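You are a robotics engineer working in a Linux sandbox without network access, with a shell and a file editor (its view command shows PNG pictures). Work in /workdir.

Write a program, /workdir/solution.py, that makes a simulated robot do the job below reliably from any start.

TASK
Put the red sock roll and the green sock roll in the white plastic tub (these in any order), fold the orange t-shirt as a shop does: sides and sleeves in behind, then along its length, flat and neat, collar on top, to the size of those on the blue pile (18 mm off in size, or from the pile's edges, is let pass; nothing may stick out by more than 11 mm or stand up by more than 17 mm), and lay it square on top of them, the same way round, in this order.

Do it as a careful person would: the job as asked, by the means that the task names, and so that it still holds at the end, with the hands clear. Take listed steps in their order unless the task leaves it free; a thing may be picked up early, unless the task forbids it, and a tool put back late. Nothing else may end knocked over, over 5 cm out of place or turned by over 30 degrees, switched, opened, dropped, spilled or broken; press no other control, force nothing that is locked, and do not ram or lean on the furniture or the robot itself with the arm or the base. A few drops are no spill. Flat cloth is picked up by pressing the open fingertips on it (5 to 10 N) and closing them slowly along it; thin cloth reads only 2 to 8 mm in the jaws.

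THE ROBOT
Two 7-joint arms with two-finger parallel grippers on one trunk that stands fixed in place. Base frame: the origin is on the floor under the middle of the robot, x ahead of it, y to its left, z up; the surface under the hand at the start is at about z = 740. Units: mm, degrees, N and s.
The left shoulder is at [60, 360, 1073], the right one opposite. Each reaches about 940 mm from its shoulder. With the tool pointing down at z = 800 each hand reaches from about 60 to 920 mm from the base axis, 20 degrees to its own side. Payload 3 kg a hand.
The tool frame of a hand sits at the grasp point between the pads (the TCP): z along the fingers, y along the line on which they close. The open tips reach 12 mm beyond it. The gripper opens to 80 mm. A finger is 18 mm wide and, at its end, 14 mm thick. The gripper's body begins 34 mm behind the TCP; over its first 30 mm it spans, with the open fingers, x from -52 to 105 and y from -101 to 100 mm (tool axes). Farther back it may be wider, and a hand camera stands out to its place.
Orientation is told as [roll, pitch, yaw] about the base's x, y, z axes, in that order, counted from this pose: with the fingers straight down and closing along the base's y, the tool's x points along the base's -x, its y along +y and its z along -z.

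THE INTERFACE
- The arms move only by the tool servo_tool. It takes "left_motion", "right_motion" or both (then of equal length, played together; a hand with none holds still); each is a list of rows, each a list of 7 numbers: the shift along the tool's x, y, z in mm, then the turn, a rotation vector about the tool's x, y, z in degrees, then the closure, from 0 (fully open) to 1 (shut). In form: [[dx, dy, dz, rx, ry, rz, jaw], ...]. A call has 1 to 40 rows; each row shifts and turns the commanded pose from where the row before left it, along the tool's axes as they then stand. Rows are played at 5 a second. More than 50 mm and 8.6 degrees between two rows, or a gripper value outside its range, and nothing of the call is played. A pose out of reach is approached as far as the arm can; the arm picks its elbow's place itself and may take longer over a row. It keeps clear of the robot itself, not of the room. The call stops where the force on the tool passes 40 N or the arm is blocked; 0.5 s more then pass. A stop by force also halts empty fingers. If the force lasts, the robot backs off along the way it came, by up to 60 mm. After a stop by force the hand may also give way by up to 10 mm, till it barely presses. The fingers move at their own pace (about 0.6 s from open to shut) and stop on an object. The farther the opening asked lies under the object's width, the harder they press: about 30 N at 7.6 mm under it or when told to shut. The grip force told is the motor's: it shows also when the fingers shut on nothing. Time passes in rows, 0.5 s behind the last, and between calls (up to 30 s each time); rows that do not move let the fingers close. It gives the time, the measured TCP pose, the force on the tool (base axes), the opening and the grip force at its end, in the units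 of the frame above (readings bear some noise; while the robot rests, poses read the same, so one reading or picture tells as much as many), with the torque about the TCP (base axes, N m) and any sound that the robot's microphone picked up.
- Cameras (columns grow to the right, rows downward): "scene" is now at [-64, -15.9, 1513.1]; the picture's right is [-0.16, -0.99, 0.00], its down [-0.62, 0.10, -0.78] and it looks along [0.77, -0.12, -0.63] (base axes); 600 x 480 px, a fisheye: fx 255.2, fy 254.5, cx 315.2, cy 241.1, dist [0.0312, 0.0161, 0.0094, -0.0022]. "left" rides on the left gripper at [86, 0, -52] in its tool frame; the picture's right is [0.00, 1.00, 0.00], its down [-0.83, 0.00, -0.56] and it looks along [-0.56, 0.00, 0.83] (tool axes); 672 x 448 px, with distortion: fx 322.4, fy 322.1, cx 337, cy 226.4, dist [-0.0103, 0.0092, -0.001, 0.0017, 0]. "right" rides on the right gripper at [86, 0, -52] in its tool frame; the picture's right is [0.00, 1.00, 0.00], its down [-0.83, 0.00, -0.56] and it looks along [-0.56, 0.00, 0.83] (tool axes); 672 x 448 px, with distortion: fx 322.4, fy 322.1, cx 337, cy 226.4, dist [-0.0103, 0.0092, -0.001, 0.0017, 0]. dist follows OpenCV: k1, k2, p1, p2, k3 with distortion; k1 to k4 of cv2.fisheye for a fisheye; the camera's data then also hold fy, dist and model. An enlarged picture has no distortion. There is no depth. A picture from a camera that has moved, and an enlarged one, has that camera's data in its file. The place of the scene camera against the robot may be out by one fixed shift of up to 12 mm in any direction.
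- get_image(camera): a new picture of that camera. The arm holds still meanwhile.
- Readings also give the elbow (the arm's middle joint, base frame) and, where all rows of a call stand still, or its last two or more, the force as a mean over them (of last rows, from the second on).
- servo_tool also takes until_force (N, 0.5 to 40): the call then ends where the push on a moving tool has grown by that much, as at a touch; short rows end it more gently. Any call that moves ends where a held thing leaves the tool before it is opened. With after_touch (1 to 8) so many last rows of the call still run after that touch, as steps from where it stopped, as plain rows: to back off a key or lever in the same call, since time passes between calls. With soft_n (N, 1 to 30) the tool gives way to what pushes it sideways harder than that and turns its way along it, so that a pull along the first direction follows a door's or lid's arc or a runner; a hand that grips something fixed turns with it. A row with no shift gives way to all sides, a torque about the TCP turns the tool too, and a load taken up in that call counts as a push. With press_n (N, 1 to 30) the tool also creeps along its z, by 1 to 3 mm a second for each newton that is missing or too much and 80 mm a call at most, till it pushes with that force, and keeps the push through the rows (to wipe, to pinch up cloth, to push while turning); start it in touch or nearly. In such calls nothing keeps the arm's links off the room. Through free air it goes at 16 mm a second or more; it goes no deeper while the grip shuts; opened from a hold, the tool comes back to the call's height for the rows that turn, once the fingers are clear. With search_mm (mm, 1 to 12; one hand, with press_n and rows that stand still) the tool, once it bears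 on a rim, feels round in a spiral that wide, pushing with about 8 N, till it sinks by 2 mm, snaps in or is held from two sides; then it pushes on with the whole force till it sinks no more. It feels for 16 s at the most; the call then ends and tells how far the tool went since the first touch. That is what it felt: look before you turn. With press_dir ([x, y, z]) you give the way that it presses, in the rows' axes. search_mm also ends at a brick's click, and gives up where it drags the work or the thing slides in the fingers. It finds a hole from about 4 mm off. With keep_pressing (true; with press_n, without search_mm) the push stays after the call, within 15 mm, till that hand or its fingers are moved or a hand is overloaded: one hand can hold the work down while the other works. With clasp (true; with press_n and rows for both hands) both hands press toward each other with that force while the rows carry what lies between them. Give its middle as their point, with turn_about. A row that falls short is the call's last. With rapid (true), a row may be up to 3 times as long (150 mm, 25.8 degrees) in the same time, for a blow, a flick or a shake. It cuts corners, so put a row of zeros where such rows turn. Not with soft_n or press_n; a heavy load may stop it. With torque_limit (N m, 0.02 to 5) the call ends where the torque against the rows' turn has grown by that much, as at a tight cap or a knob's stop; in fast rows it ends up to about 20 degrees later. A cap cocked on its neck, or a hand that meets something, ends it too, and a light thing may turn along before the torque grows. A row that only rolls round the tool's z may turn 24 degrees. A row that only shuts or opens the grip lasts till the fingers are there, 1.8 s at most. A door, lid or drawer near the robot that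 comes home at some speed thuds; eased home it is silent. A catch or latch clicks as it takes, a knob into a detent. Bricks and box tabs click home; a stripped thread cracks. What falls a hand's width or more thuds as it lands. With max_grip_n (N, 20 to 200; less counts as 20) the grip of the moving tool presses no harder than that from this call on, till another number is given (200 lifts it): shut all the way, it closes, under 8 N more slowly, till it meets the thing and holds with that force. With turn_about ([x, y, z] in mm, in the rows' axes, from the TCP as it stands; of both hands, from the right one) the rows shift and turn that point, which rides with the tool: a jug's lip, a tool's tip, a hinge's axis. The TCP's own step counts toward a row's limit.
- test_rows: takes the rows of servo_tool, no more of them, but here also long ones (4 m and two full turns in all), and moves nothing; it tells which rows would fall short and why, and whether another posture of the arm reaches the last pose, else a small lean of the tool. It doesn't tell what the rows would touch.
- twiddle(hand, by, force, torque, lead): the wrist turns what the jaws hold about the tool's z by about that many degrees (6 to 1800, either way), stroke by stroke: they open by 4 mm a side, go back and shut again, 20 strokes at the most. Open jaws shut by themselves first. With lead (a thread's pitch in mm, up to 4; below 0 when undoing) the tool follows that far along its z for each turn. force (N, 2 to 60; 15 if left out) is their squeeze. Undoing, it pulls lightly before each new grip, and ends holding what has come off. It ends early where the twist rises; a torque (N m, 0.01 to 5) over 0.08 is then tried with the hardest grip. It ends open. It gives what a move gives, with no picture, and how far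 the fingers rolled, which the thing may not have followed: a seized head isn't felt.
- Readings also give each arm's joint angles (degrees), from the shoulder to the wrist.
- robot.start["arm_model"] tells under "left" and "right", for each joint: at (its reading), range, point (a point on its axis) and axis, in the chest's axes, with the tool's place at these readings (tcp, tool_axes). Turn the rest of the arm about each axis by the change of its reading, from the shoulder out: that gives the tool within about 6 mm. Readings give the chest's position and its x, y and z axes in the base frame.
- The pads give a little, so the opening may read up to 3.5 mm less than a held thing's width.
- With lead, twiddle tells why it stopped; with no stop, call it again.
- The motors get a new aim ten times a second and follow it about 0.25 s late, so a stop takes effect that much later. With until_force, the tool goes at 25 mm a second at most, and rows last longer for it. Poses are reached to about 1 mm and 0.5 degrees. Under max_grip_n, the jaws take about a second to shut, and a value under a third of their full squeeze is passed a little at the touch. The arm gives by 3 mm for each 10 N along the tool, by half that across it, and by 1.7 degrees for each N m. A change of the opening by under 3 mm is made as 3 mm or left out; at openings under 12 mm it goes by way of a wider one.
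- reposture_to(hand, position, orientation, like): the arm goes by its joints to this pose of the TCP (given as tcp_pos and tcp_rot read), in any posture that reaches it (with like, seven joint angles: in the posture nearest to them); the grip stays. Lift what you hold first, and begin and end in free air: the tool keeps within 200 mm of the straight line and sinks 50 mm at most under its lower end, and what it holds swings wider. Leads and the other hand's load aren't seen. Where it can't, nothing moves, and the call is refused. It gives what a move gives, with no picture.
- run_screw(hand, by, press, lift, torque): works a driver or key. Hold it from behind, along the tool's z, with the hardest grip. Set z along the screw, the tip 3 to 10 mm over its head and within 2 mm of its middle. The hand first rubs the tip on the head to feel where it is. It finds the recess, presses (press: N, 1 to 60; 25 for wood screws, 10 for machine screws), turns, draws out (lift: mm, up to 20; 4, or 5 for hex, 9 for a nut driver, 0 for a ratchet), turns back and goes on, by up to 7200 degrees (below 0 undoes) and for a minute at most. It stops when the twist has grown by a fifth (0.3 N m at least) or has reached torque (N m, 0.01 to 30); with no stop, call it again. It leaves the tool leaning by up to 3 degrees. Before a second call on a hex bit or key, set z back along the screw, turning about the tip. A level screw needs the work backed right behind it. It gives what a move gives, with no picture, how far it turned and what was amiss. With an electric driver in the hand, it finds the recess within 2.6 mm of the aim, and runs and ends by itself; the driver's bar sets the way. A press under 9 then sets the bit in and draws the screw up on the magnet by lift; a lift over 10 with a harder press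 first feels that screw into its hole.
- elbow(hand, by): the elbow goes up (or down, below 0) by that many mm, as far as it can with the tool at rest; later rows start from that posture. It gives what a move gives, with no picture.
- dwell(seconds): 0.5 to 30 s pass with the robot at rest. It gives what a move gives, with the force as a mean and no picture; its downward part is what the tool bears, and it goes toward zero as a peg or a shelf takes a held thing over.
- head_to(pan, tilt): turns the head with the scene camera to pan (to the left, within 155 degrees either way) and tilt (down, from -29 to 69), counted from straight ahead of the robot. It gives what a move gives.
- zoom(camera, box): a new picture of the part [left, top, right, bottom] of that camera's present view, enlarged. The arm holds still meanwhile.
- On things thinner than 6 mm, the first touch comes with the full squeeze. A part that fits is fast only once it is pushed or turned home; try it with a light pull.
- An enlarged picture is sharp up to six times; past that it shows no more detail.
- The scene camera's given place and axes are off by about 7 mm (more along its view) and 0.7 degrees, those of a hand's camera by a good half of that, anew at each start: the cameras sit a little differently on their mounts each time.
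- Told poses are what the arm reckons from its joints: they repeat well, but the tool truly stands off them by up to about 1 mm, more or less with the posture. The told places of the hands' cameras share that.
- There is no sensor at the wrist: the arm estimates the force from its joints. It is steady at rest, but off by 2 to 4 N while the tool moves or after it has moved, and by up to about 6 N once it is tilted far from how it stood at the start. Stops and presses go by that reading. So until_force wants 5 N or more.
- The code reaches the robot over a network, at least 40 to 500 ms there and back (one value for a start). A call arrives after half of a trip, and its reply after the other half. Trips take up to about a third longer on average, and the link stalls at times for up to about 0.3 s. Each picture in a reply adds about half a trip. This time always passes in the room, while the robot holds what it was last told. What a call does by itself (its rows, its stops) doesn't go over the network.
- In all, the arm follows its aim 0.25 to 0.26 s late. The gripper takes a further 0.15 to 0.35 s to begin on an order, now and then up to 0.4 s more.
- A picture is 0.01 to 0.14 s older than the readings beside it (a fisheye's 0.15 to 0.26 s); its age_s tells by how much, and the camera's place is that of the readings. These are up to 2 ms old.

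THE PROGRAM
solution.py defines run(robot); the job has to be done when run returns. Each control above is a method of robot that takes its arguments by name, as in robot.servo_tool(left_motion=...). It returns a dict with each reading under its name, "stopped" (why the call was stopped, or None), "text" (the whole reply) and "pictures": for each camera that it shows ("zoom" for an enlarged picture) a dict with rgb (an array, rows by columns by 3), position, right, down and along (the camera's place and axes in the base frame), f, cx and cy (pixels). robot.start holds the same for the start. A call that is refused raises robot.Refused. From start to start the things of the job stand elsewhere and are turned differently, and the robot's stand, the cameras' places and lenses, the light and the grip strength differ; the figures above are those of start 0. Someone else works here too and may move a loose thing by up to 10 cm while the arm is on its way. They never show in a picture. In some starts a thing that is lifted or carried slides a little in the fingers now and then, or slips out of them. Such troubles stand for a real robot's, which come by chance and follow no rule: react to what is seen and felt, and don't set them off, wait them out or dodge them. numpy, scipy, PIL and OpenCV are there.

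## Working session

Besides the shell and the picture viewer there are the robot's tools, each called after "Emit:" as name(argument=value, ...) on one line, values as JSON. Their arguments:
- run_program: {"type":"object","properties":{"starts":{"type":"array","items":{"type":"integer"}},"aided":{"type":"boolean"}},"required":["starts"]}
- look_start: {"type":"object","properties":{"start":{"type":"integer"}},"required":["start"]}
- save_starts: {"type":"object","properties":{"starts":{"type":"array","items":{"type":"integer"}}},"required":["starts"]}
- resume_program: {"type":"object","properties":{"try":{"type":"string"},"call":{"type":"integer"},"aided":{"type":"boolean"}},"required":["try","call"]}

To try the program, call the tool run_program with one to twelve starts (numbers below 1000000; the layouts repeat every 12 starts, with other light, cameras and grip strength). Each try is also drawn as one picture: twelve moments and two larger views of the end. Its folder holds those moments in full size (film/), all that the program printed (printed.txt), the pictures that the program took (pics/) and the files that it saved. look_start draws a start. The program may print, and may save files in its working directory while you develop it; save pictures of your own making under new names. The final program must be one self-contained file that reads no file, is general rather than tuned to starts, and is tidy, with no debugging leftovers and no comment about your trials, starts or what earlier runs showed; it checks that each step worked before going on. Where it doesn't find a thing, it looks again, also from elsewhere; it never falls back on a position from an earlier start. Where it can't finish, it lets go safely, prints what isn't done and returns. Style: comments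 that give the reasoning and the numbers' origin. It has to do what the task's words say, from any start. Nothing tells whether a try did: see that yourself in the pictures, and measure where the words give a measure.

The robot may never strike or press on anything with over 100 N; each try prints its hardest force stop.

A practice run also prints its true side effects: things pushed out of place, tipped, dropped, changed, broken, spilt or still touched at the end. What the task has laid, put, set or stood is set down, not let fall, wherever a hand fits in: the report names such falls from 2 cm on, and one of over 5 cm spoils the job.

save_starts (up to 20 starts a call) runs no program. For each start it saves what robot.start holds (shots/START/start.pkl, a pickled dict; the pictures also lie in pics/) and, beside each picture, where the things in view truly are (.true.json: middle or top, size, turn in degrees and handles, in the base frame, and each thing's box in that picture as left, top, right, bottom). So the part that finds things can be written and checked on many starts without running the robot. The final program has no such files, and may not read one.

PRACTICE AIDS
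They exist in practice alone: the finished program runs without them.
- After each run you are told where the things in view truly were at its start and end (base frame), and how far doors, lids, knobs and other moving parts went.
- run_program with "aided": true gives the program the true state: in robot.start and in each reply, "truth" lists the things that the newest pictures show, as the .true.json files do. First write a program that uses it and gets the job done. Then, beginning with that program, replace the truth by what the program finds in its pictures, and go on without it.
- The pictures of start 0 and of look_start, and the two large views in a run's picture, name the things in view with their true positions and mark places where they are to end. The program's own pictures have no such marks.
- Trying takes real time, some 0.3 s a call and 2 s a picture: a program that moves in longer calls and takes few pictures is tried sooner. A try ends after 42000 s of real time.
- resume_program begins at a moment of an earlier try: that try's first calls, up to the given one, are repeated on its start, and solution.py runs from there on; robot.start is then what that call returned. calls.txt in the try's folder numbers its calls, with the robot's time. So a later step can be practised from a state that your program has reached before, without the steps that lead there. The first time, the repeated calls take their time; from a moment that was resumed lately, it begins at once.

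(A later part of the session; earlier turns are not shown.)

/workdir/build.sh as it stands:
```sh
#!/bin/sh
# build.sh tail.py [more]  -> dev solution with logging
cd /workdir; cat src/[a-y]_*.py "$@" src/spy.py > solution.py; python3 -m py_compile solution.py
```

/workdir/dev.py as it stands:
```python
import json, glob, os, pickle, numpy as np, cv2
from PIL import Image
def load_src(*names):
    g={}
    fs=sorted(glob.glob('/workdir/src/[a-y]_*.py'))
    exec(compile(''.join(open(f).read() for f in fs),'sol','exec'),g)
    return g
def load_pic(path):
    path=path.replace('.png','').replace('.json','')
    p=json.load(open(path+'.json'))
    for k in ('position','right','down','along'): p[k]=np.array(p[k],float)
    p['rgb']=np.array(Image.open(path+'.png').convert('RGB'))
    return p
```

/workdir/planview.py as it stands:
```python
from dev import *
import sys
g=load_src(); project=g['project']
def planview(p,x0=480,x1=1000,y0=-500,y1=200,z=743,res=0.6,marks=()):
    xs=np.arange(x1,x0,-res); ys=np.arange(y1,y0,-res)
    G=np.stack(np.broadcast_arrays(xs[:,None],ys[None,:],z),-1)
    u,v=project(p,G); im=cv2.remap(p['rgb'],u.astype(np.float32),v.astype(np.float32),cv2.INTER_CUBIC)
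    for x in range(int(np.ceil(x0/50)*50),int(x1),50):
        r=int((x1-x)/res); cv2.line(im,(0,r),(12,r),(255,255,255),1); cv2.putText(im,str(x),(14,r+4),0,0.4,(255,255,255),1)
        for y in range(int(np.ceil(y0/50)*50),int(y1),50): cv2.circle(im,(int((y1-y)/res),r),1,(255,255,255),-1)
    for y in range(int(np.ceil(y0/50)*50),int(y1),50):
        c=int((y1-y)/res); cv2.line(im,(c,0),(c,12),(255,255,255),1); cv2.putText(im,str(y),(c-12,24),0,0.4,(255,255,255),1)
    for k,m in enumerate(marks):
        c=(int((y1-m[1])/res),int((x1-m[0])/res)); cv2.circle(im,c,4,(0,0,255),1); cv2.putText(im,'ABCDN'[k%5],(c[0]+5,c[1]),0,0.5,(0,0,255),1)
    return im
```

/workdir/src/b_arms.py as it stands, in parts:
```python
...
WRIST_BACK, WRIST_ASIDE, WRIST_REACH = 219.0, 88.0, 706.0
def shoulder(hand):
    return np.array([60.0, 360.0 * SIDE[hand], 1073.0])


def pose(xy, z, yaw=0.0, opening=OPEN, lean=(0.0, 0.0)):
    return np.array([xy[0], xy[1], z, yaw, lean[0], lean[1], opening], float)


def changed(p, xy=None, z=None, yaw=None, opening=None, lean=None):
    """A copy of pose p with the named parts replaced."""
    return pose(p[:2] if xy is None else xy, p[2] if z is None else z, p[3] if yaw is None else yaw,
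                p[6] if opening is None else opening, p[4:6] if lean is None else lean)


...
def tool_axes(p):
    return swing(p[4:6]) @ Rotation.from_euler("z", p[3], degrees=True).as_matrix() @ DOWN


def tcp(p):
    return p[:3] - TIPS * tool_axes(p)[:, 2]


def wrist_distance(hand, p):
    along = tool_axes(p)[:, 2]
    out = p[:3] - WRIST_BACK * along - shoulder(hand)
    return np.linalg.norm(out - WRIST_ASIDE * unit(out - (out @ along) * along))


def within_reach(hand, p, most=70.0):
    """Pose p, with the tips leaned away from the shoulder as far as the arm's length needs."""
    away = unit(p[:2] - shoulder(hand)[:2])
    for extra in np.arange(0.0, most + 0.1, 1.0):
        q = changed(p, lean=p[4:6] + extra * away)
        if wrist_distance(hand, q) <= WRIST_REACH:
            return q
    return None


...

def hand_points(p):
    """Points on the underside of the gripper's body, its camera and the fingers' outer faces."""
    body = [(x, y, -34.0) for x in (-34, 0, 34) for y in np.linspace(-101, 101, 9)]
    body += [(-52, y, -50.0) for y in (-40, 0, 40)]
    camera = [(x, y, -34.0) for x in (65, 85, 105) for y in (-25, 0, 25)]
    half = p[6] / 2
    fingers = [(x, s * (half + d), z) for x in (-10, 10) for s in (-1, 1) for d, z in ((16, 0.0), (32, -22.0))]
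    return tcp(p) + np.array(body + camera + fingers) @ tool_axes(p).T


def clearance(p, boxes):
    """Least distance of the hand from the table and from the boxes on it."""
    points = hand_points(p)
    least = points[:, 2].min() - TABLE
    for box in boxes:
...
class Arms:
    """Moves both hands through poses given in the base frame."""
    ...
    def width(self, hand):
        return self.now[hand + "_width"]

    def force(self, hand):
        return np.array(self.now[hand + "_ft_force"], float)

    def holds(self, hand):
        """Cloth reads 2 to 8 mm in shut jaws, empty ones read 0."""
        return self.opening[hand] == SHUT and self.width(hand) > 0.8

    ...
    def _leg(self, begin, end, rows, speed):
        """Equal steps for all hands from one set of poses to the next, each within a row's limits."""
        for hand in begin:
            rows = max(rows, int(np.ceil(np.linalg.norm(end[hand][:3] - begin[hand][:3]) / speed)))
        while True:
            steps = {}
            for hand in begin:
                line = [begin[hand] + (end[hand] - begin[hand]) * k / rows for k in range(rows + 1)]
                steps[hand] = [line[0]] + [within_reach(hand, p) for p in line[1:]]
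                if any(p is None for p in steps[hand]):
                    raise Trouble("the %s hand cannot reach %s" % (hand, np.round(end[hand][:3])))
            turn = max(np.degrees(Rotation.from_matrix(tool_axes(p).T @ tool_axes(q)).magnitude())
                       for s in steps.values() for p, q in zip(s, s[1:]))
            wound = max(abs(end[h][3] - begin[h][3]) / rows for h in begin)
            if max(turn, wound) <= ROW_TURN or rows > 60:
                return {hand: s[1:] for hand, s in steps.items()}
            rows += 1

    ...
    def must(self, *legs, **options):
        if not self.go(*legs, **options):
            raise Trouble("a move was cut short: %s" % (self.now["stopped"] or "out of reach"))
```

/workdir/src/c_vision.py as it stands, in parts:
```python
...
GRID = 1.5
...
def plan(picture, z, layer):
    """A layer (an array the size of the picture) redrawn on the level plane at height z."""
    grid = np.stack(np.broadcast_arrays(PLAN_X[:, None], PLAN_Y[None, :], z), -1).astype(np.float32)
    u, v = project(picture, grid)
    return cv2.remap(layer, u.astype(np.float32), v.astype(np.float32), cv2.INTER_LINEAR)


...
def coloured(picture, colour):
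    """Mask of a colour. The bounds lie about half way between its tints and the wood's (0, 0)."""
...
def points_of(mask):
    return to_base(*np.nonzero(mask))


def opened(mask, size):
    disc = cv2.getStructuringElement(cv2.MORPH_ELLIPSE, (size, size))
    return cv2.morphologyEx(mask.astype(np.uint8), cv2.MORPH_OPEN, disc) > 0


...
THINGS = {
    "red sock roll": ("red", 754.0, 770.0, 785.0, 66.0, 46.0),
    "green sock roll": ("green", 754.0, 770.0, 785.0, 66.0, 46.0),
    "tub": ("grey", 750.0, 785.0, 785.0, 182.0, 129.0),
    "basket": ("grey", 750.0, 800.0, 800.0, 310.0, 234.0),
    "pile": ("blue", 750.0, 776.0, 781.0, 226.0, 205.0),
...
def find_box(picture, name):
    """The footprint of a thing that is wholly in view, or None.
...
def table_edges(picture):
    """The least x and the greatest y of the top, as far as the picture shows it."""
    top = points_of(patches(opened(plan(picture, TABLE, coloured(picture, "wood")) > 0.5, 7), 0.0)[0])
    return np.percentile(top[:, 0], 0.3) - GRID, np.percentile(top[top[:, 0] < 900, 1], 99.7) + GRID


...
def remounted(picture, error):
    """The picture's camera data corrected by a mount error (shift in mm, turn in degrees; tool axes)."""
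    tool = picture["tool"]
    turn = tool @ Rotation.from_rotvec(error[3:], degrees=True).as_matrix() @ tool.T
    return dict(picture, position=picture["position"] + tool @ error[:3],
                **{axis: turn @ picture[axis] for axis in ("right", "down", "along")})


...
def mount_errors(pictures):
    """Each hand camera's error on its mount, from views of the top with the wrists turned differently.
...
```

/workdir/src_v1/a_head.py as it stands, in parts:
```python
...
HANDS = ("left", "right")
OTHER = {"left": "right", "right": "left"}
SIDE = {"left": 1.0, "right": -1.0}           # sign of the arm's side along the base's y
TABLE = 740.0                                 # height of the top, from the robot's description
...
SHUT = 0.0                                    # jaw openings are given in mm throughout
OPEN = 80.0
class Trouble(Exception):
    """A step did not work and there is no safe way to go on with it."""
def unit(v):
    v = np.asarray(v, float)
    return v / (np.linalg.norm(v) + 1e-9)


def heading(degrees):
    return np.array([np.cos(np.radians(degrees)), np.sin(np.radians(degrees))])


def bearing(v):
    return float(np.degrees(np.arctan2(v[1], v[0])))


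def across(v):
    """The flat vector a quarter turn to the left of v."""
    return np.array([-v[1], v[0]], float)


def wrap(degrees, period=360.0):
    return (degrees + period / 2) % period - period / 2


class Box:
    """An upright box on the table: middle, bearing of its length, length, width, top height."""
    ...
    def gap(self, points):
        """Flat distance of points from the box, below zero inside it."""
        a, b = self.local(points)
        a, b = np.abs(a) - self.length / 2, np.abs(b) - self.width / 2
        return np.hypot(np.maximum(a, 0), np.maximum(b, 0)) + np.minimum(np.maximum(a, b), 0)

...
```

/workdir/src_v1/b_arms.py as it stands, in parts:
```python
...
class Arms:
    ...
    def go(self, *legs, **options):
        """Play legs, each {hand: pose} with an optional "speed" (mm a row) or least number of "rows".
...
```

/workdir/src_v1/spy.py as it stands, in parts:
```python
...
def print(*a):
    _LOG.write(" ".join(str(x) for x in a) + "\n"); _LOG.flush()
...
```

View /workdir/view/m.png

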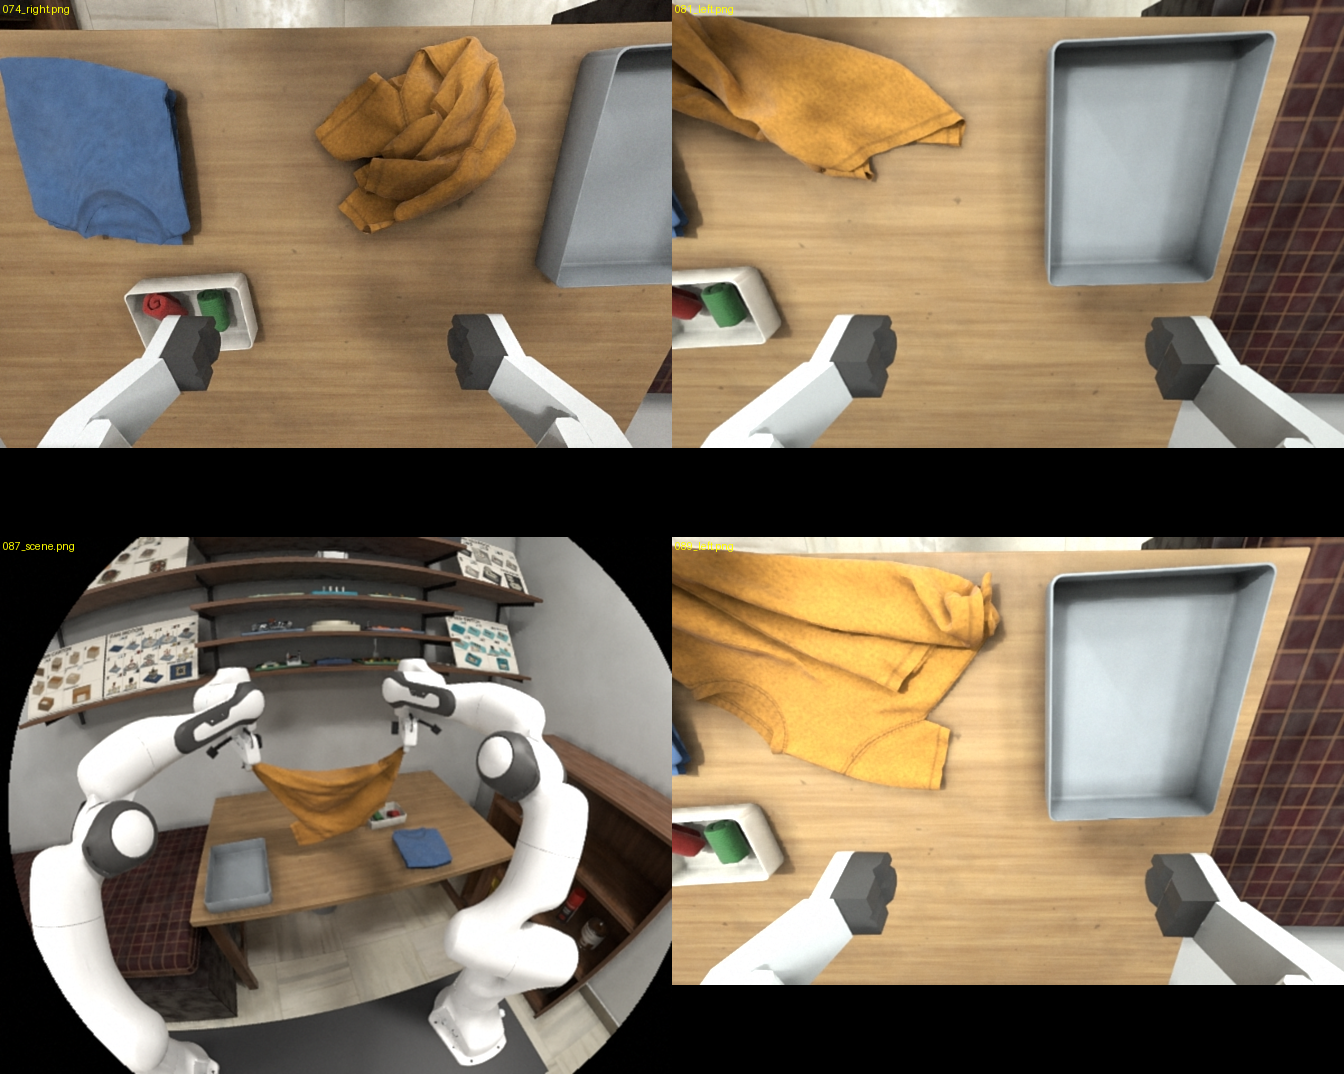

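```bash
cd /workdir
cat > layouts.py <<'E'
import json, numpy as np
L={}
for s in range(12):
    d={}
    for cam in ('scene','left','right'):
        for t in json.load(open(f'/workdir/shots/{s}/pics/000_{cam}.true.json')):
            d.setdefault(t['name'],t)
    L[s]=d
if __name__=='__main__':
    print(json.dumps(L[0])[:2500])
E
python3 layouts.py; cat src/starts.py; cat t_find.py | head -30
```

```text
STARTS = {0: [545.5, 212.6, 1009.0, 554.6, -268.7, 1054.1], 1: [491.5, 246.2, 1016.5, 484.8, -238.6, 1046.6], 2: [630.7, 153.4, 1027.9, 520.1, -386.0, 1070.1], 3: [590.6, 192.9, 1078.1, 453.2, -250.1, 1059.1], 4: [509.1, 160.0, 1071.2, 579.6, -391.1, 1039.8], 5: [488.6, 231.0, 1041.3, 514.2, -210.0, 1103.0], 6: [494.9, 312.0, 1102.9, 586.3, -130.0, 1047.1], 7: [632.7, 236.1, 1012.6, 591.1, -218.1, 1082.3], 8: [531.1, 284.5, 1080.6, 539.8, -138.9, 1001.5], 9: [496.2, 163.3, 1031.3, 526.0, -207.1, 1048.0], 10: [457.5, 251.2, 1060.6, 390.0, -619.2, 1037.3], 11: [524.5, 148.6, 1073.9, 549.4, -300.8, 1090.0], 12: [485.4, 258.2, 1062.3, 611.2, -235.1, 1056.7], 13: [604.5, 237.2, 1019.7, 591.6, -205.0, 1027.5], 14: [566.4, 95.6, 1105.5, 583.3, -332.5, 1013.5], 15: [643.2, 238.5, 1067.3, 522.7, -262.2, 1103.9], 16: [516.0, 186.2, 1020.0, 610.3, -277.3, 1012.6], 17: [582.9, 203.3, 1080.1, 572.1, -347.0, 1093.2], 18: [421.1, 352.2, 1103.4, 573.2, -154.5, 1096.7], 19: [582.4, 236.3, 1067.0, 575.2, -223.7, 1081.9]}
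from dev import *
g=load_src(); import time
key={'red sock roll':'red','green sock roll':'green','tub':'tub','basket':'basket','pile':'blue'}
for i in range(20):
    s=pickle.load(open(f'shots/{i}/start.pkl','rb')); T=[]
    for c in ('scene','left','right'): T+=json.load(open(f'shots/{i}/pics/000_{c}.true.json'))['things']
    o=''
    for n in key:
        t0=time.time(); b=g['find_box'](s['pictures']['left' if n=='basket' else 'right'],n); dt=time.time()-t0
        t=sorted([t for t in T if key[n] in t['name']],key=lambda t:-t.get('centre',t.get('top'))[2])
        if b is None or not t: o+=' %s none;'%n[:4]; continue
        t=t[0]; c=np.array(t.get('centre',t.get('top')))[:2]
        o+=' %s %s %.0f %.0fx%.0f;'%(n[:4],np.round(b.middle-c).astype(int),g['wrap'](b.turn-t['yaw']-(90 if n in('pile','basket') else 0),180),b.length,b.width)
    print(i,o,'%.2f'%dt)Traceback (most recent call last):
  File "/workdir/layouts.py", line 7, in <module>
    d.setdefault(t['name'],t)
                 ~^^^^^^^^
TypeError: string indices must be integers, not 'str'
```

```bash
cd /workdir && cat > layouts.py <<'E'
import json, numpy as np
key={'red sock roll':'red','green sock roll':'green','tub':'tub','basket':'basket','pile':'blue'}
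L={}
for s in range(12):
    T=[]
    for cam in ('scene','left','right'): T+=json.load(open(f'/workdir/shots/{s}/pics/000_{cam}.true.json'))['things']
    L[s]={}
    for n,k in key.items():
        t=sorted([t for t in T if k in t['name']],key=lambda t:-t.get('centre',t.get('top'))[2])
        if t: L[s][n]=(*t[0].get('centre',t[0].get('top'))[:2],t[0]['yaw'])
    if s==0: T0=T
if __name__=='__main__':
    for t in T0[:8]: print(json.dumps(t)[:500])
    for s in L: print(s,' '.join('%s %s'%(n[:3],np.round(v).astype(int).tolist()) for n,v in L[s].items()))
E
python3 layouts.py
python3 - <<'E'
import sys; sys.path.insert(0,'/workdir')
from planview import *
p=load_pic('/workdir/runs/007_start2/pics/074_right'); 
im=planview(p,540,840,-680,-380,z=781,res=0.4)
p=load_pic('/workdir/runs/007_start2/pics/089_left'); 
im2=planview(p,600,900,-400,0,z=743,res=0.4)
Image.fromarray(np.hstack([im,im2])).save('/workdir/view/m.png')
E
```

```text
{"name": "red sock roll", "centre": [627.0, -194.0, 762.0], "size": [64.0, 53.0, 45.0], "yaw": -79.0, "tilt": 0, "foot_top_z": [740.0, 785.0], "box": [325, 269, 343, 283]}
{"name": "tub", "top": [941.0, -318.0, 744.0], "size": [174.0, 119.0], "yaw": -84.0}
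{"name": "green sock roll", "centre": [760.0, -197.0, 762.0], "size": [64.0, 53.0, 45.0], "yaw": -99.0, "tilt": 0, "foot_top_z": [740.0, 785.0], "box": [320, 250, 336, 259]}
{"name": "orange t-shirt", "centre": [735.0, 362.0, 769.0], "corners": [[647.0, 482.0, 748.0], [609.0, 359.0, 761.0], [800.0, 261.0, 756.0], [847.0, 357.0, 759.0]], "top_z": 828.0, "own_corners": [[723.0, 277.0, 746.0], [768.0, 355.0, 758.0], [633.0, 356.0, 745.0], [806.0, 336.0, 745.0]], "lies_open": 0.19, "neck": [659.0, 440.0, 747.0], "box": [173, 249, 225, 293]}
{"name": "folded blue t-shirt", "centre": [698.0, -389.0, 771.0], "size": [215.0, 244.0, 21.0], "yaw": -75.0, "tilt": 0, "foot_top_z": [761.0, 781.0], "box": [343, 239, 405, 281]}
{"name": "grey laundry basket", "centre": [733.0, 370.0, 770.0], "size": [230.0, 305.0, 60.0], "yaw": -99.0, "tilt": 0, "foot_top_z": [740.0, 800.0], "box": [161, 245, 235, 303]}
{"name": "folded blue t-shirt", "centre": [705.0, -393.0, 750.0], "size": [215.0, 244.0, 21.0], "yaw": -77.0, "tilt": 0, "foot_top_z": [740.0, 761.0], "box": [344, 253, 404, 282]}
{"name": "red sock roll", "centre": [627.0, -194.0, 762.0], "size": [64.0, 53.0, 45.0], "yaw": -79.0, "tilt": 0, "foot_top_z": [740.0, 785.0]}
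0 red [627, -194, -79] gre [760, -197, -99] tub [941, -318, -84] bas [733, 370, -99] pil [698, -389, -75]
1 red [669, -173, -75] gre [767, -191, -98] tub [917, -275, -90] bas [739, 326, -94] pil [685, -374, -83]
2 red [624, -332, -104] gre [750, -349, -94] tub [936, -455, -86] bas [708, 198, -88] pil [683, -526, -97]
3 red [621, -221, -62] gre [744, -229, -93] tub [927, -335, -83] bas [708, 292, -90] pil [693, -427, -89]
4 red [613, -292, -109] gre [747, -297, -94] tub [947, -403, -96] bas [721, 269, -101] pil [678, -482, -95]
5 red [625, -230, -109] gre [771, -240, -78] tub [920, -368, -102] bas [734, 263, -98] pil [683, -414, -87]
6 red [637, -39, -91] gre [760, -32, -113] tub [935, -177, -83] bas [713, 466, -93] pil [699, -215, -89]
7 red [656, -175, -72] gre [746, -181, -96] tub [940, -283, -90] bas [734, 317, -96] pil [698, -394, -82]
8 red [635, -121, -111] gre [737, -150, -106] tub [943, -264, -96] bas [735, 398, -87] pil [699, -315, -89]
9 red [640, -228, -105] gre [754, -268, -98] tub [937, -328, -93] bas [720, 309, -85] pil [698, -431, -88]
10 red [655, -141, -112] gre [777, -132, -106] tub [909, -249, -92] bas [719, 414, -81]
11 red [615, -332, -116] gre [757, -322, -107] tub [941, -440, -83] bas [720, 227, -94] pil [681, -510, -89]
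```

View /workdir/view/m.png

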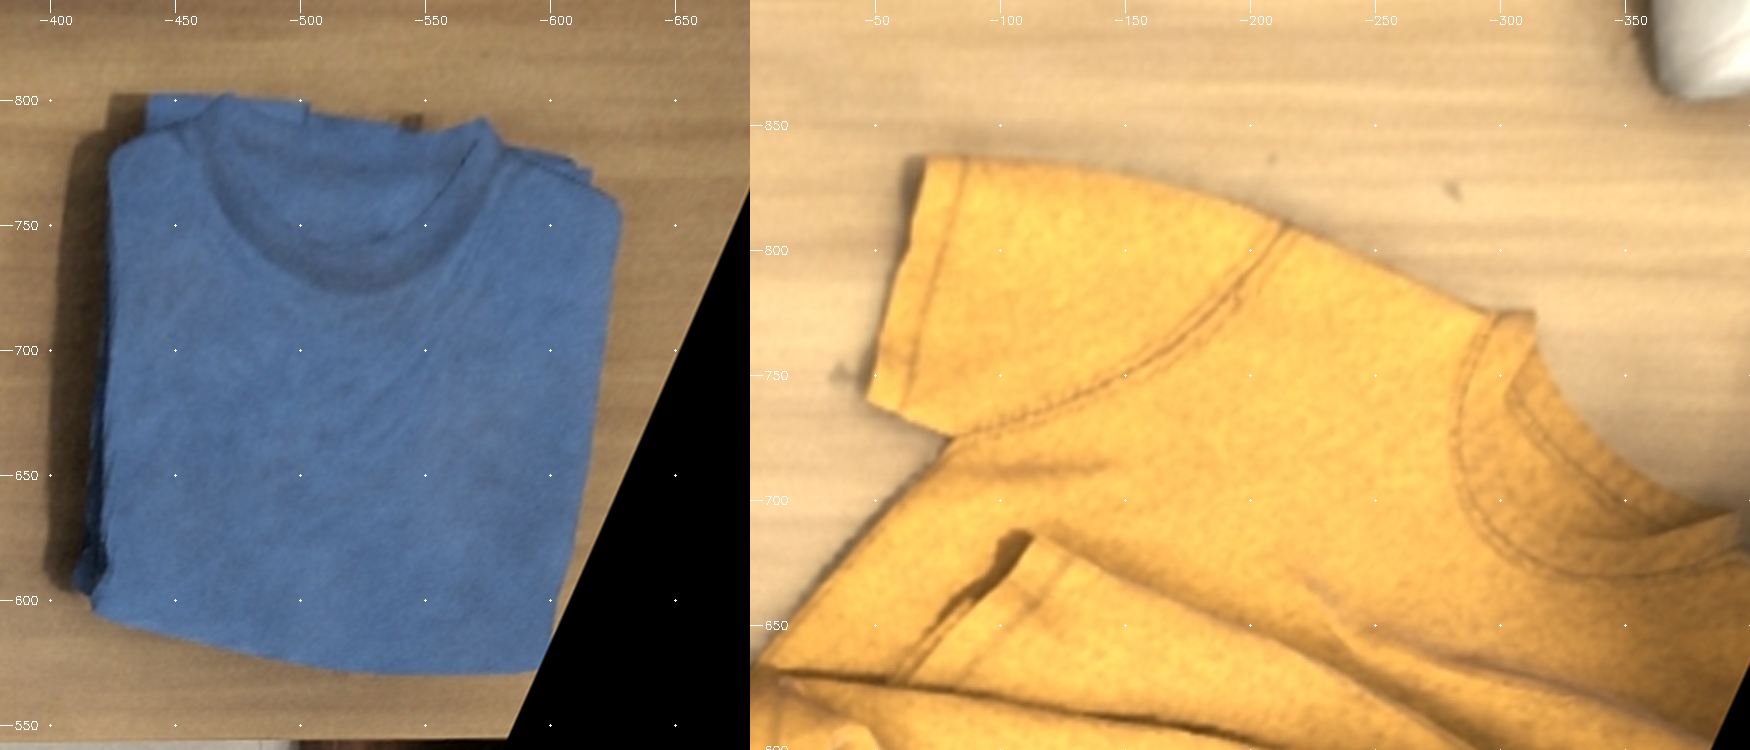

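```bash
cd /workdir && cat > src/d_cell.py <<'E'


# ---------------------------------------------------------------- the work place

CLEAR = TABLE + 115                           # tips at this height pass over all that is on the table


class Cell:
    """The robot at its table: its arms, its corrected cameras and what it has found there."""

    def __init__(self, robot):
        self.robot = robot
        self.arms = Arms(robot)
        self.errors = {h: np.zeros(6) for h in HANDS}
        self.boxes = {}
        self.front = self.left_edge = None

    def picture(self, hand):
        raw = self.robot.get_image(camera=hand)["pictures"][hand]
        return remounted(dict(raw, hand=hand, tool=tool_axes(self.arms.at(hand))), self.errors[hand])

    def parked(self, hand):
        """High on the hand's own side, out of the other's way."""
        return pose((520.0, 470.0 * SIDE[hand]), TABLE + 290)

    def viewpoint(self, hand, y, lean=-8.0):
        """Leaned back a little at this height, the camera sees from the table's front edge to x = 930."""
        y = np.clip(y * SIDE[hand], -100.0, 680.0) * SIDE[hand]
        return pose((670.0, y), TABLE + 363, lean=(lean, 0.0))

    def travel(self, **goals):
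        """Take empty hands to poses in free air, rising first where they are low."""
        here = {h: self.arms.at(h) for h in goals}
        low = {h: changed(p, z=CLEAR) for h, p in here.items() if p[2] < CLEAR - 5}
        self.arms.must(*([low] if low else []), goals)

    def view(self, hand, y, lean=-8.0):
        goals, other = {hand: self.viewpoint(hand, y, lean)}, OTHER[hand]
        if abs(self.arms.at(other)[1] - goals[hand][1]) < 330 and not self.arms.holds(other):
            goals[other] = self.parked(other)
        self.travel(**goals)
        return self.picture(hand)

    def find(self, name, hand, picture=None):
        """Look for a thing: in the picture at hand, where it was last seen, then along the table."""
        box = find_box(picture, name) if picture else None
        places = [(hand, self.boxes[name].middle[1])] if name in self.boxes else []
        places += [(h, y * SIDE[h]) for h in (hand, OTHER[hand]) for y in (330.0, 130.0, 530.0)]
        for h, y in places:
            for lean in (12.0,) if name == "tub" else (-4.0, -16.0):
                box = box or find_box(self.view(h, y, lean), name)
        if box is None:
            raise Trouble("the %s was not found" % name)
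        self.boxes[name] = box
        return box

    def survey(self):
        """Calibrate both hand cameras on the bare middle of the table, then find its edges and the things."""
        pictures = []
        for hand in HANDS:
            side = SIDE[hand]
            for goal in (pose((640.0, 130.0 * side), TABLE + 358, 0.0, lean=(-10.0, 0.0)),
                         pose((660.0, 60.0 * side), TABLE + 218, -90.0 * side),
                         pose((705.0, 40.0 * side), TABLE + 248, -180.0 * side, lean=(25.0, 0.0))):
                self.arms.must({hand: goal, OTHER[hand]: self.parked(OTHER[hand])})
                pictures.append(self.picture(hand))
        self.errors = mount_errors(pictures)
        self.front = table_edges(remounted(pictures[0], self.errors["left"]))[0]
        self.travel(**{h: self.viewpoint(h, 350.0 * SIDE[h], -4.0) for h in HANDS})
        self.find("basket", "left", self.picture("left"))
        self.find("pile", "right", self.picture("right"))

    def obstacles(self):
        return [self.boxes[name] for name in ("basket", "pile", "tub") if name in self.boxes]

    def shift_basket(self, goal):
        """Slide the empty basket along the table to the place of the box goal.

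        Both open fingers draw it by the inside of its leading wall, which also sets its turn. They
        reach 16 mm into it, so the gripper's body stays well above the rim.
        """
        basket = self.boxes["basket"]
        way = np.sign(goal.middle[1] - basket.middle[1])

        def at(box, z, play):
            # The wall and half a finger take 13 mm of the half width.
            spot = box.middle + way * (box.width / 2 - 13 - play) * across(heading(box.turn))
            return pose(spot, z, box.turn - 90)

        self.travel(left=at(basket, CLEAR, 25))
        if self.arms.go({"left": at(basket, basket.top + 15, 25), "speed": 25}):
            self.arms.go({"left": at(basket, basket.top - 16, 25), "speed": 16}, {"left": at(basket, basket.top - 16, 0), "speed": 13},
                         {"left": at(goal, basket.top - 16, 0), "speed": 22}, {"left": at(goal, basket.top - 16, 12)})
        self.boxes["basket"] = goal
        return self.find("basket", "left")
E
cat > src/e_socks.py <<'E'


# ---------------------------------------------------------------- socks
# The tub stands at the end of the arm's reach. The hand gets there only leaning outward, and it
# can lean only with its camera on the far side. So a roll is taken across its width with that
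# lean, turned to point away from the robot and set down in one half of the tub.

SOCKS = ("red sock roll", "green sock roll")
SOCK_SLOT = 35.0                              # half a roll and some play from the tub's middle
SOCK_FREE = 60.0                              # a roll is 53 mm wide when the jaws stop squeezing it
SOCK_OFFSET = 6.0                             # gripped this far toward its near end, for reach
SOCK_LEAN = 26.0


def over_tub(cell, hand, opening):
    """Look down into the tub from above its near side, and note where it stands now.

    A held roll hides the lower half of the picture. What is left spans 210 mm of the table, so
    a tub that was moved may take a second look from farther out or in.
    """
    tub = cell.boxes["tub"]
    out = unit(tub.middle - shoulder(hand)[:2])
    for short in (120.0, 60.0, 180.0, 230.0):
        cell.travel(**{hand: pose(tub.middle - short * out, TABLE + 310, bearing(out) - 180 * SIDE[hand], opening, 25 * out)})
        picture = cell.picture(hand)
        seen = find_box(picture, "tub")
        if seen:
            cell.boxes["tub"] = seen
            return picture
    raise Trouble("the tub is out of sight")


def socks_in_tub(cell, picture):
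    """The middles of the rolls that lie in the tub."""
    inside = {}
    for name in SOCKS:
        points = points_of(opened(plan(picture, TABLE + 30, coloured(picture, THINGS[name][0])) > 0.5, 3))
        # A wall or the other roll may hide much of a roll, whose outline has 3000 mm2.
        if len(points) * GRID ** 2 > 500 and cell.boxes["tub"].gap(np.median(points, axis=0)) < -8:
            inside[name] = np.median(points, axis=0)
    return inside


def take_sock(cell, hand, name):
    arms = cell.arms
    sock = cell.find(name, hand)
    for _ in range(4):
        # The camera looks along the roll. It goes to the side that needs the least winding of the wrist.
        yaw = min((sock.turn + k * 180 for k in range(-2, 3)), key=lambda y: abs(y + 100 * SIDE[hand]))
        toward = -heading(yaw)
        cell.travel(**{hand: pose(sock.middle - 50 * toward, TABLE + 125, yaw, OPEN, 12 * toward)})
        # A last look from close by, in case the roll was moved while the arm was on its way.
        again = find_box(cell.picture(hand), name)
        if again is None or np.linalg.norm(again.middle - sock.middle) > 8 or abs(wrap(again.turn - sock.turn, 180)) > 12:
            sock = cell.boxes[name] = again or cell.find(name, hand)
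            continue
        pile = cell.boxes["pile"]
        level = pile.top if pile.gap(again.middle) < 0 else TABLE
        grips = [pose(again.middle - SOCK_OFFSET * toward, level + 15, yaw, 76.0, lean * toward)
                 for lean in np.arange(SOCK_LEAN, -1.0, -2.0)]
        grip = next((p for p in grips if clearance(p, cell.obstacles()) >= 5), grips[-1])
        arms.must({hand: changed(grip, z=grip[2] + 50)})
        if arms.go({hand: grip, "speed": 10}, until_force=10):
            arms.go({hand: changed(grip, opening=SHUT)})
        arms.go({hand: changed(arms.at(hand), z=grip[2] + 100), "speed": 30})
        return arms.holds(hand) and arms.width(hand) > 12
    return False


def set_sock_down(cell, hand, taken):
    """Set the held roll in the half of the tub that is free. Returns without it if it was lost."""
    arms = cell.arms
    over_tub(cell, hand, SHUT)
    tub = cell.boxes["tub"]
    along = heading(tub.turn)
    out = across(along) * np.sign(across(along) @ (tub.middle - shoulder(hand)[:2]))
    slots = [tub.middle + s * SOCK_SLOT * along for s in (-1, 1)]
    slot = max(slots, key=lambda s: min([np.linalg.norm(s - t) for t in taken] or [np.linalg.norm(s - shoulder(hand)[:2])]))
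    # The tub is 119 mm wide inside and the roll 64 mm long, so the roll may lie 12 mm short of the middle.
    spot = pose(slot - (12 + SOCK_OFFSET) * out, TABLE + 19, arms.at(hand)[3], SHUT, SOCK_LEAN * out)
    spot[3] += wrap(bearing(-out) - spot[3])
    arms.must({hand: changed(spot, z=TABLE + 100)}, {hand: changed(spot, z=TABLE + 68), "speed": 20})
    if arms.holds(hand):
        arms.go({hand: spot, "speed": 8}, until_force=7)
        arms.go({hand: changed(arms.at(hand), opening=SOCK_FREE)})
    arms.must({hand: changed(arms.at(hand), z=CLEAR), "speed": 25})


def put_socks_away(cell, hand="right"):
    cell.find("tub", hand)
    inside = {}
    for _ in range(7):
        left_out = [name for name in SOCKS if name not in inside]
        if not left_out:
            return
        try:
            if take_sock(cell, hand, left_out[0]):
                set_sock_down(cell, hand, list(inside.values()))
        except Trouble as trouble:
            print("socks:", trouble)
        if cell.arms.holds(hand):
            raise Trouble("no way to set the %s down" % left_out[0])
        inside = socks_in_tub(cell, over_tub(cell, hand, OPEN))
    raise Trouble("the sock rolls are not both in the tub")
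E
cat > t_reach.py <<'E'
from dev import *
from layouts import L
g=load_src(); globals().update(g)
for s in L:
    t=L[s]['tub']; tub=Box(t[:2],t[2],182,129,785); o=''
    along=heading(tub.turn); out=across(along)*np.sign(across(along)@(tub.middle-shoulder('right')[:2]))
    for k in (-1,1):
        p=pose(tub.middle+k*35*along-18*out,759,bearing(-out)%360,0,26*out); q=within_reach('right',p)
        o+=' lean %s clr %.0f'%((np.round(q[4:6]),clearance(q,[tub])) if q is not None else (None,0))
    print(s,o)
E
python3 t_reach.py
```

```text
0  lean [26.  3.] clr -20 lean [28.  3.] clr -20
1  lean [26.  0.] clr -20 lean [26.  0.] clr -20
2  lean [26.  2.] clr -20 lean [31.  1.] clr -21
3  lean [26.  3.] clr -20 lean [26.  3.] clr -20
4  lean [32. -3.] clr -21 lean [29. -3.] clr -20
5  lean [25. -5.] clr -20 lean [25. -5.] clr -20
6  lean [36.  6.] clr -22 lean [32.  4.] clr -21
7  lean [30.  1.] clr -21 lean [26.  0.] clr -20
8  lean [37. -1.] clr -23 lean [27. -3.] clr -20
9  lean [27. -1.] clr -20 lean [26. -1.] clr -20
10  lean [26. -1.] clr -20 lean [26. -1.] clr -20
11  lean [26.  3.] clr -20 lean [34.  2.] clr -22
```

```bash
cd /workdir && python3 - <<'E'
s=open('src/e_socks.py').read()
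s=s.replace("""    spot[3] += wrap(bearing(-out) - spot[3])
""","""    spot[3] += wrap(bearing(-out) - spot[3])
    # With more lean the gripper's body comes down to the rim, and the roll is let go some mm higher.
    spot[2] += max(0.0, tub.top + 2 - body_points(reachable(hand, spot))[:, 2].min())
""")
open('src/e_socks.py','w').write(s)
s=open('src/b_arms.py').read()
s=s.replace('''def within_reach(hand, p, most=70.0):
    """Pose p, with the tips leaned away from the shoulder as far as the arm's length needs."""
    away = unit(p[:2] - shoulder(hand)[:2])
    for extra in np.arange(0.0, most + 0.1, 1.0):
        q = changed(p, lean=p[4:6] + extra * away)
        if wrist_distance(hand, q) <= WRIST_REACH:
            return q
    return None
''','''def reachable(hand, p):
    """Pose p, with the tips leaned away from the shoulder as far as the arm's length needs."""
    away = unit(p[:2] - shoulder(hand)[:2])
    for extra in range(71):
        q = changed(p, lean=p[4:6] + extra * away)
        if wrist_distance(hand, q) <= WRIST_REACH:
            return q
    raise Trouble("the %s hand cannot reach %s" % (hand, np.round(p[:3])))
''')
s=s.replace('''def hand_points(p):
    """Points on the underside of the gripper's body, its camera and the fingers' outer faces."""
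    body = [(x, y, -34.0) for x in (-34, 0, 34) for y in np.linspace(-101, 101, 9)]
    body += [(-52, y, -50.0) for y in (-40, 0, 40)]
    camera = [(x, y, -34.0) for x in (65, 85, 105) for y in (-25, 0, 25)]
    half = p[6] / 2
    fingers = [(x, s * (half + d), z) for x in (-10, 10) for s in (-1, 1) for d, z in ((16, 0.0), (32, -22.0))]
    return tcp(p) + np.array(body + camera + fingers) @ tool_axes(p).T


def clearance(p, boxes):
    """Least distance of the hand from the table and from the boxes on it."""
    points = hand_points(p)
''','''# The underside of the gripper's body and of its camera, in the tool's axes.
BODY = np.array([(x, y, -34.0) for x in (-34, 0, 34) for y in np.linspace(-101, 101, 9)]
                + [(-52, y, -50.0) for y in (-40, 0, 40)]
                + [(x, y, -34.0) for x in (65, 85, 105) for y in (-25, 0, 25)])


def body_points(p):
    return tcp(p) + BODY @ tool_axes(p).T


def clearance(p, boxes):
    """Least distance of the hand, but for its tips, from the table and from the boxes on it."""
    fingers = [(x, s * (p[6] / 2 + d), z) for x in (-10, 10) for s in (-1, 1) for d, z in ((16, 0.0), (32, -22.0))]
    points = tcp(p) + np.vstack([BODY, fingers]) @ tool_axes(p).T
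''')
s=s.replace('''                steps[hand] = [line[0]] + [within_reach(hand, p) for p in line[1:]]
                if any(p is None for p in steps[hand]):
                    raise Trouble("the %s hand cannot reach %s" % (hand, np.round(end[hand][:3])))
''','''                steps[hand] = [line[0]] + [reachable(hand, p) for p in line[1:]]
''')
open('src/b_arms.py','w').write(s)
E
cat > src/x5.py <<'E'
def run(robot):
    cell = Cell(robot); arms = cell.arms
    try:
        cell.survey()
        print("front", cell.front, "mounts", cell.errors)
        put_socks_away(cell)
        print("socks done")
    except Trouble as t:
        print("TROUBLE", t)
    pile = cell.boxes["pile"]; y = pile.middle[1] + 375
    for far in (["left"] if y > 60 else ["right"] if y < -60 else HANDS):
        near = OTHER[far]; sf, sn = SIDE[far], SIDE[near]
        for yf, lf, yn, ln in [(-180*sf, (0,0), 0, (0,0)), (-180*sf, (0,0), 0, (20,0)), (0, (0,0), 0, (20,0)), (-180*sf, (0,-10*sf), 0, (12,-10*sn))]:
            try:
                cell.travel(**{h: cell.parked(h) for h in HANDS})
                F = pose((757, y), TABLE + 14, yf, 40, lf); N = pose((480, y), TABLE + 14, yn, 40, ln)
                ok = arms.go({far: changed(F, z=CLEAR)}, {near: changed(N, z=CLEAR)}, {far: F, near: N, "speed": 25}, {near: changed(N, xy=(620, y)), "speed": 8})
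                print("CONFIG y=%.0f far" % y, far, yf, lf, yn, ln, ok, "gap %.0f" % (arms.at(far)[0] - arms.at(near)[0]), arms.at(far), arms.at(near))
                arms.go({near: changed(arms.at(near), xy=(480, y))}, {near: changed(arms.at(near), xy=(480, y + 150 * sn), z=CLEAR + 100)})
            except Trouble as t:
                print("TROUBLE", t)
    try:
        cell.travel(**{h: cell.parked(h) for h in HANDS})
        pile = cell.find("pile", "right"); side = across(heading(pile.turn))
        at = lambda d, z, w: pose(pile.middle + d * side, z, pile.turn + 90, OPEN, 15 * w * side)
        cell.travel(right=at(-140, CLEAR, 1))
        arms.go({"right": at(-140, TABLE + 12, 1), "speed": 20}, {"right": at(-110, TABLE + 12, 1), "speed": 10}, {"right": at(40, TABLE + 12, 1), "speed": 20})
        print("pushed", arms.force("right"))
        arms.go({"right": at(10, TABLE + 12, 1)})
        b = cell.find("pile", "right"); print("pile", pile.middle, pile.turn, "->", b.middle, b.turn)
    except Trouble as t:
        print("TROUBLE", t)
E
./build.sh src/x5.py && python3 t_reach.py 2>&1 | head -2
```

```text
Traceback (most recent call last):
  File "/workdir/t_reach.py", line 8, in <module>
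```

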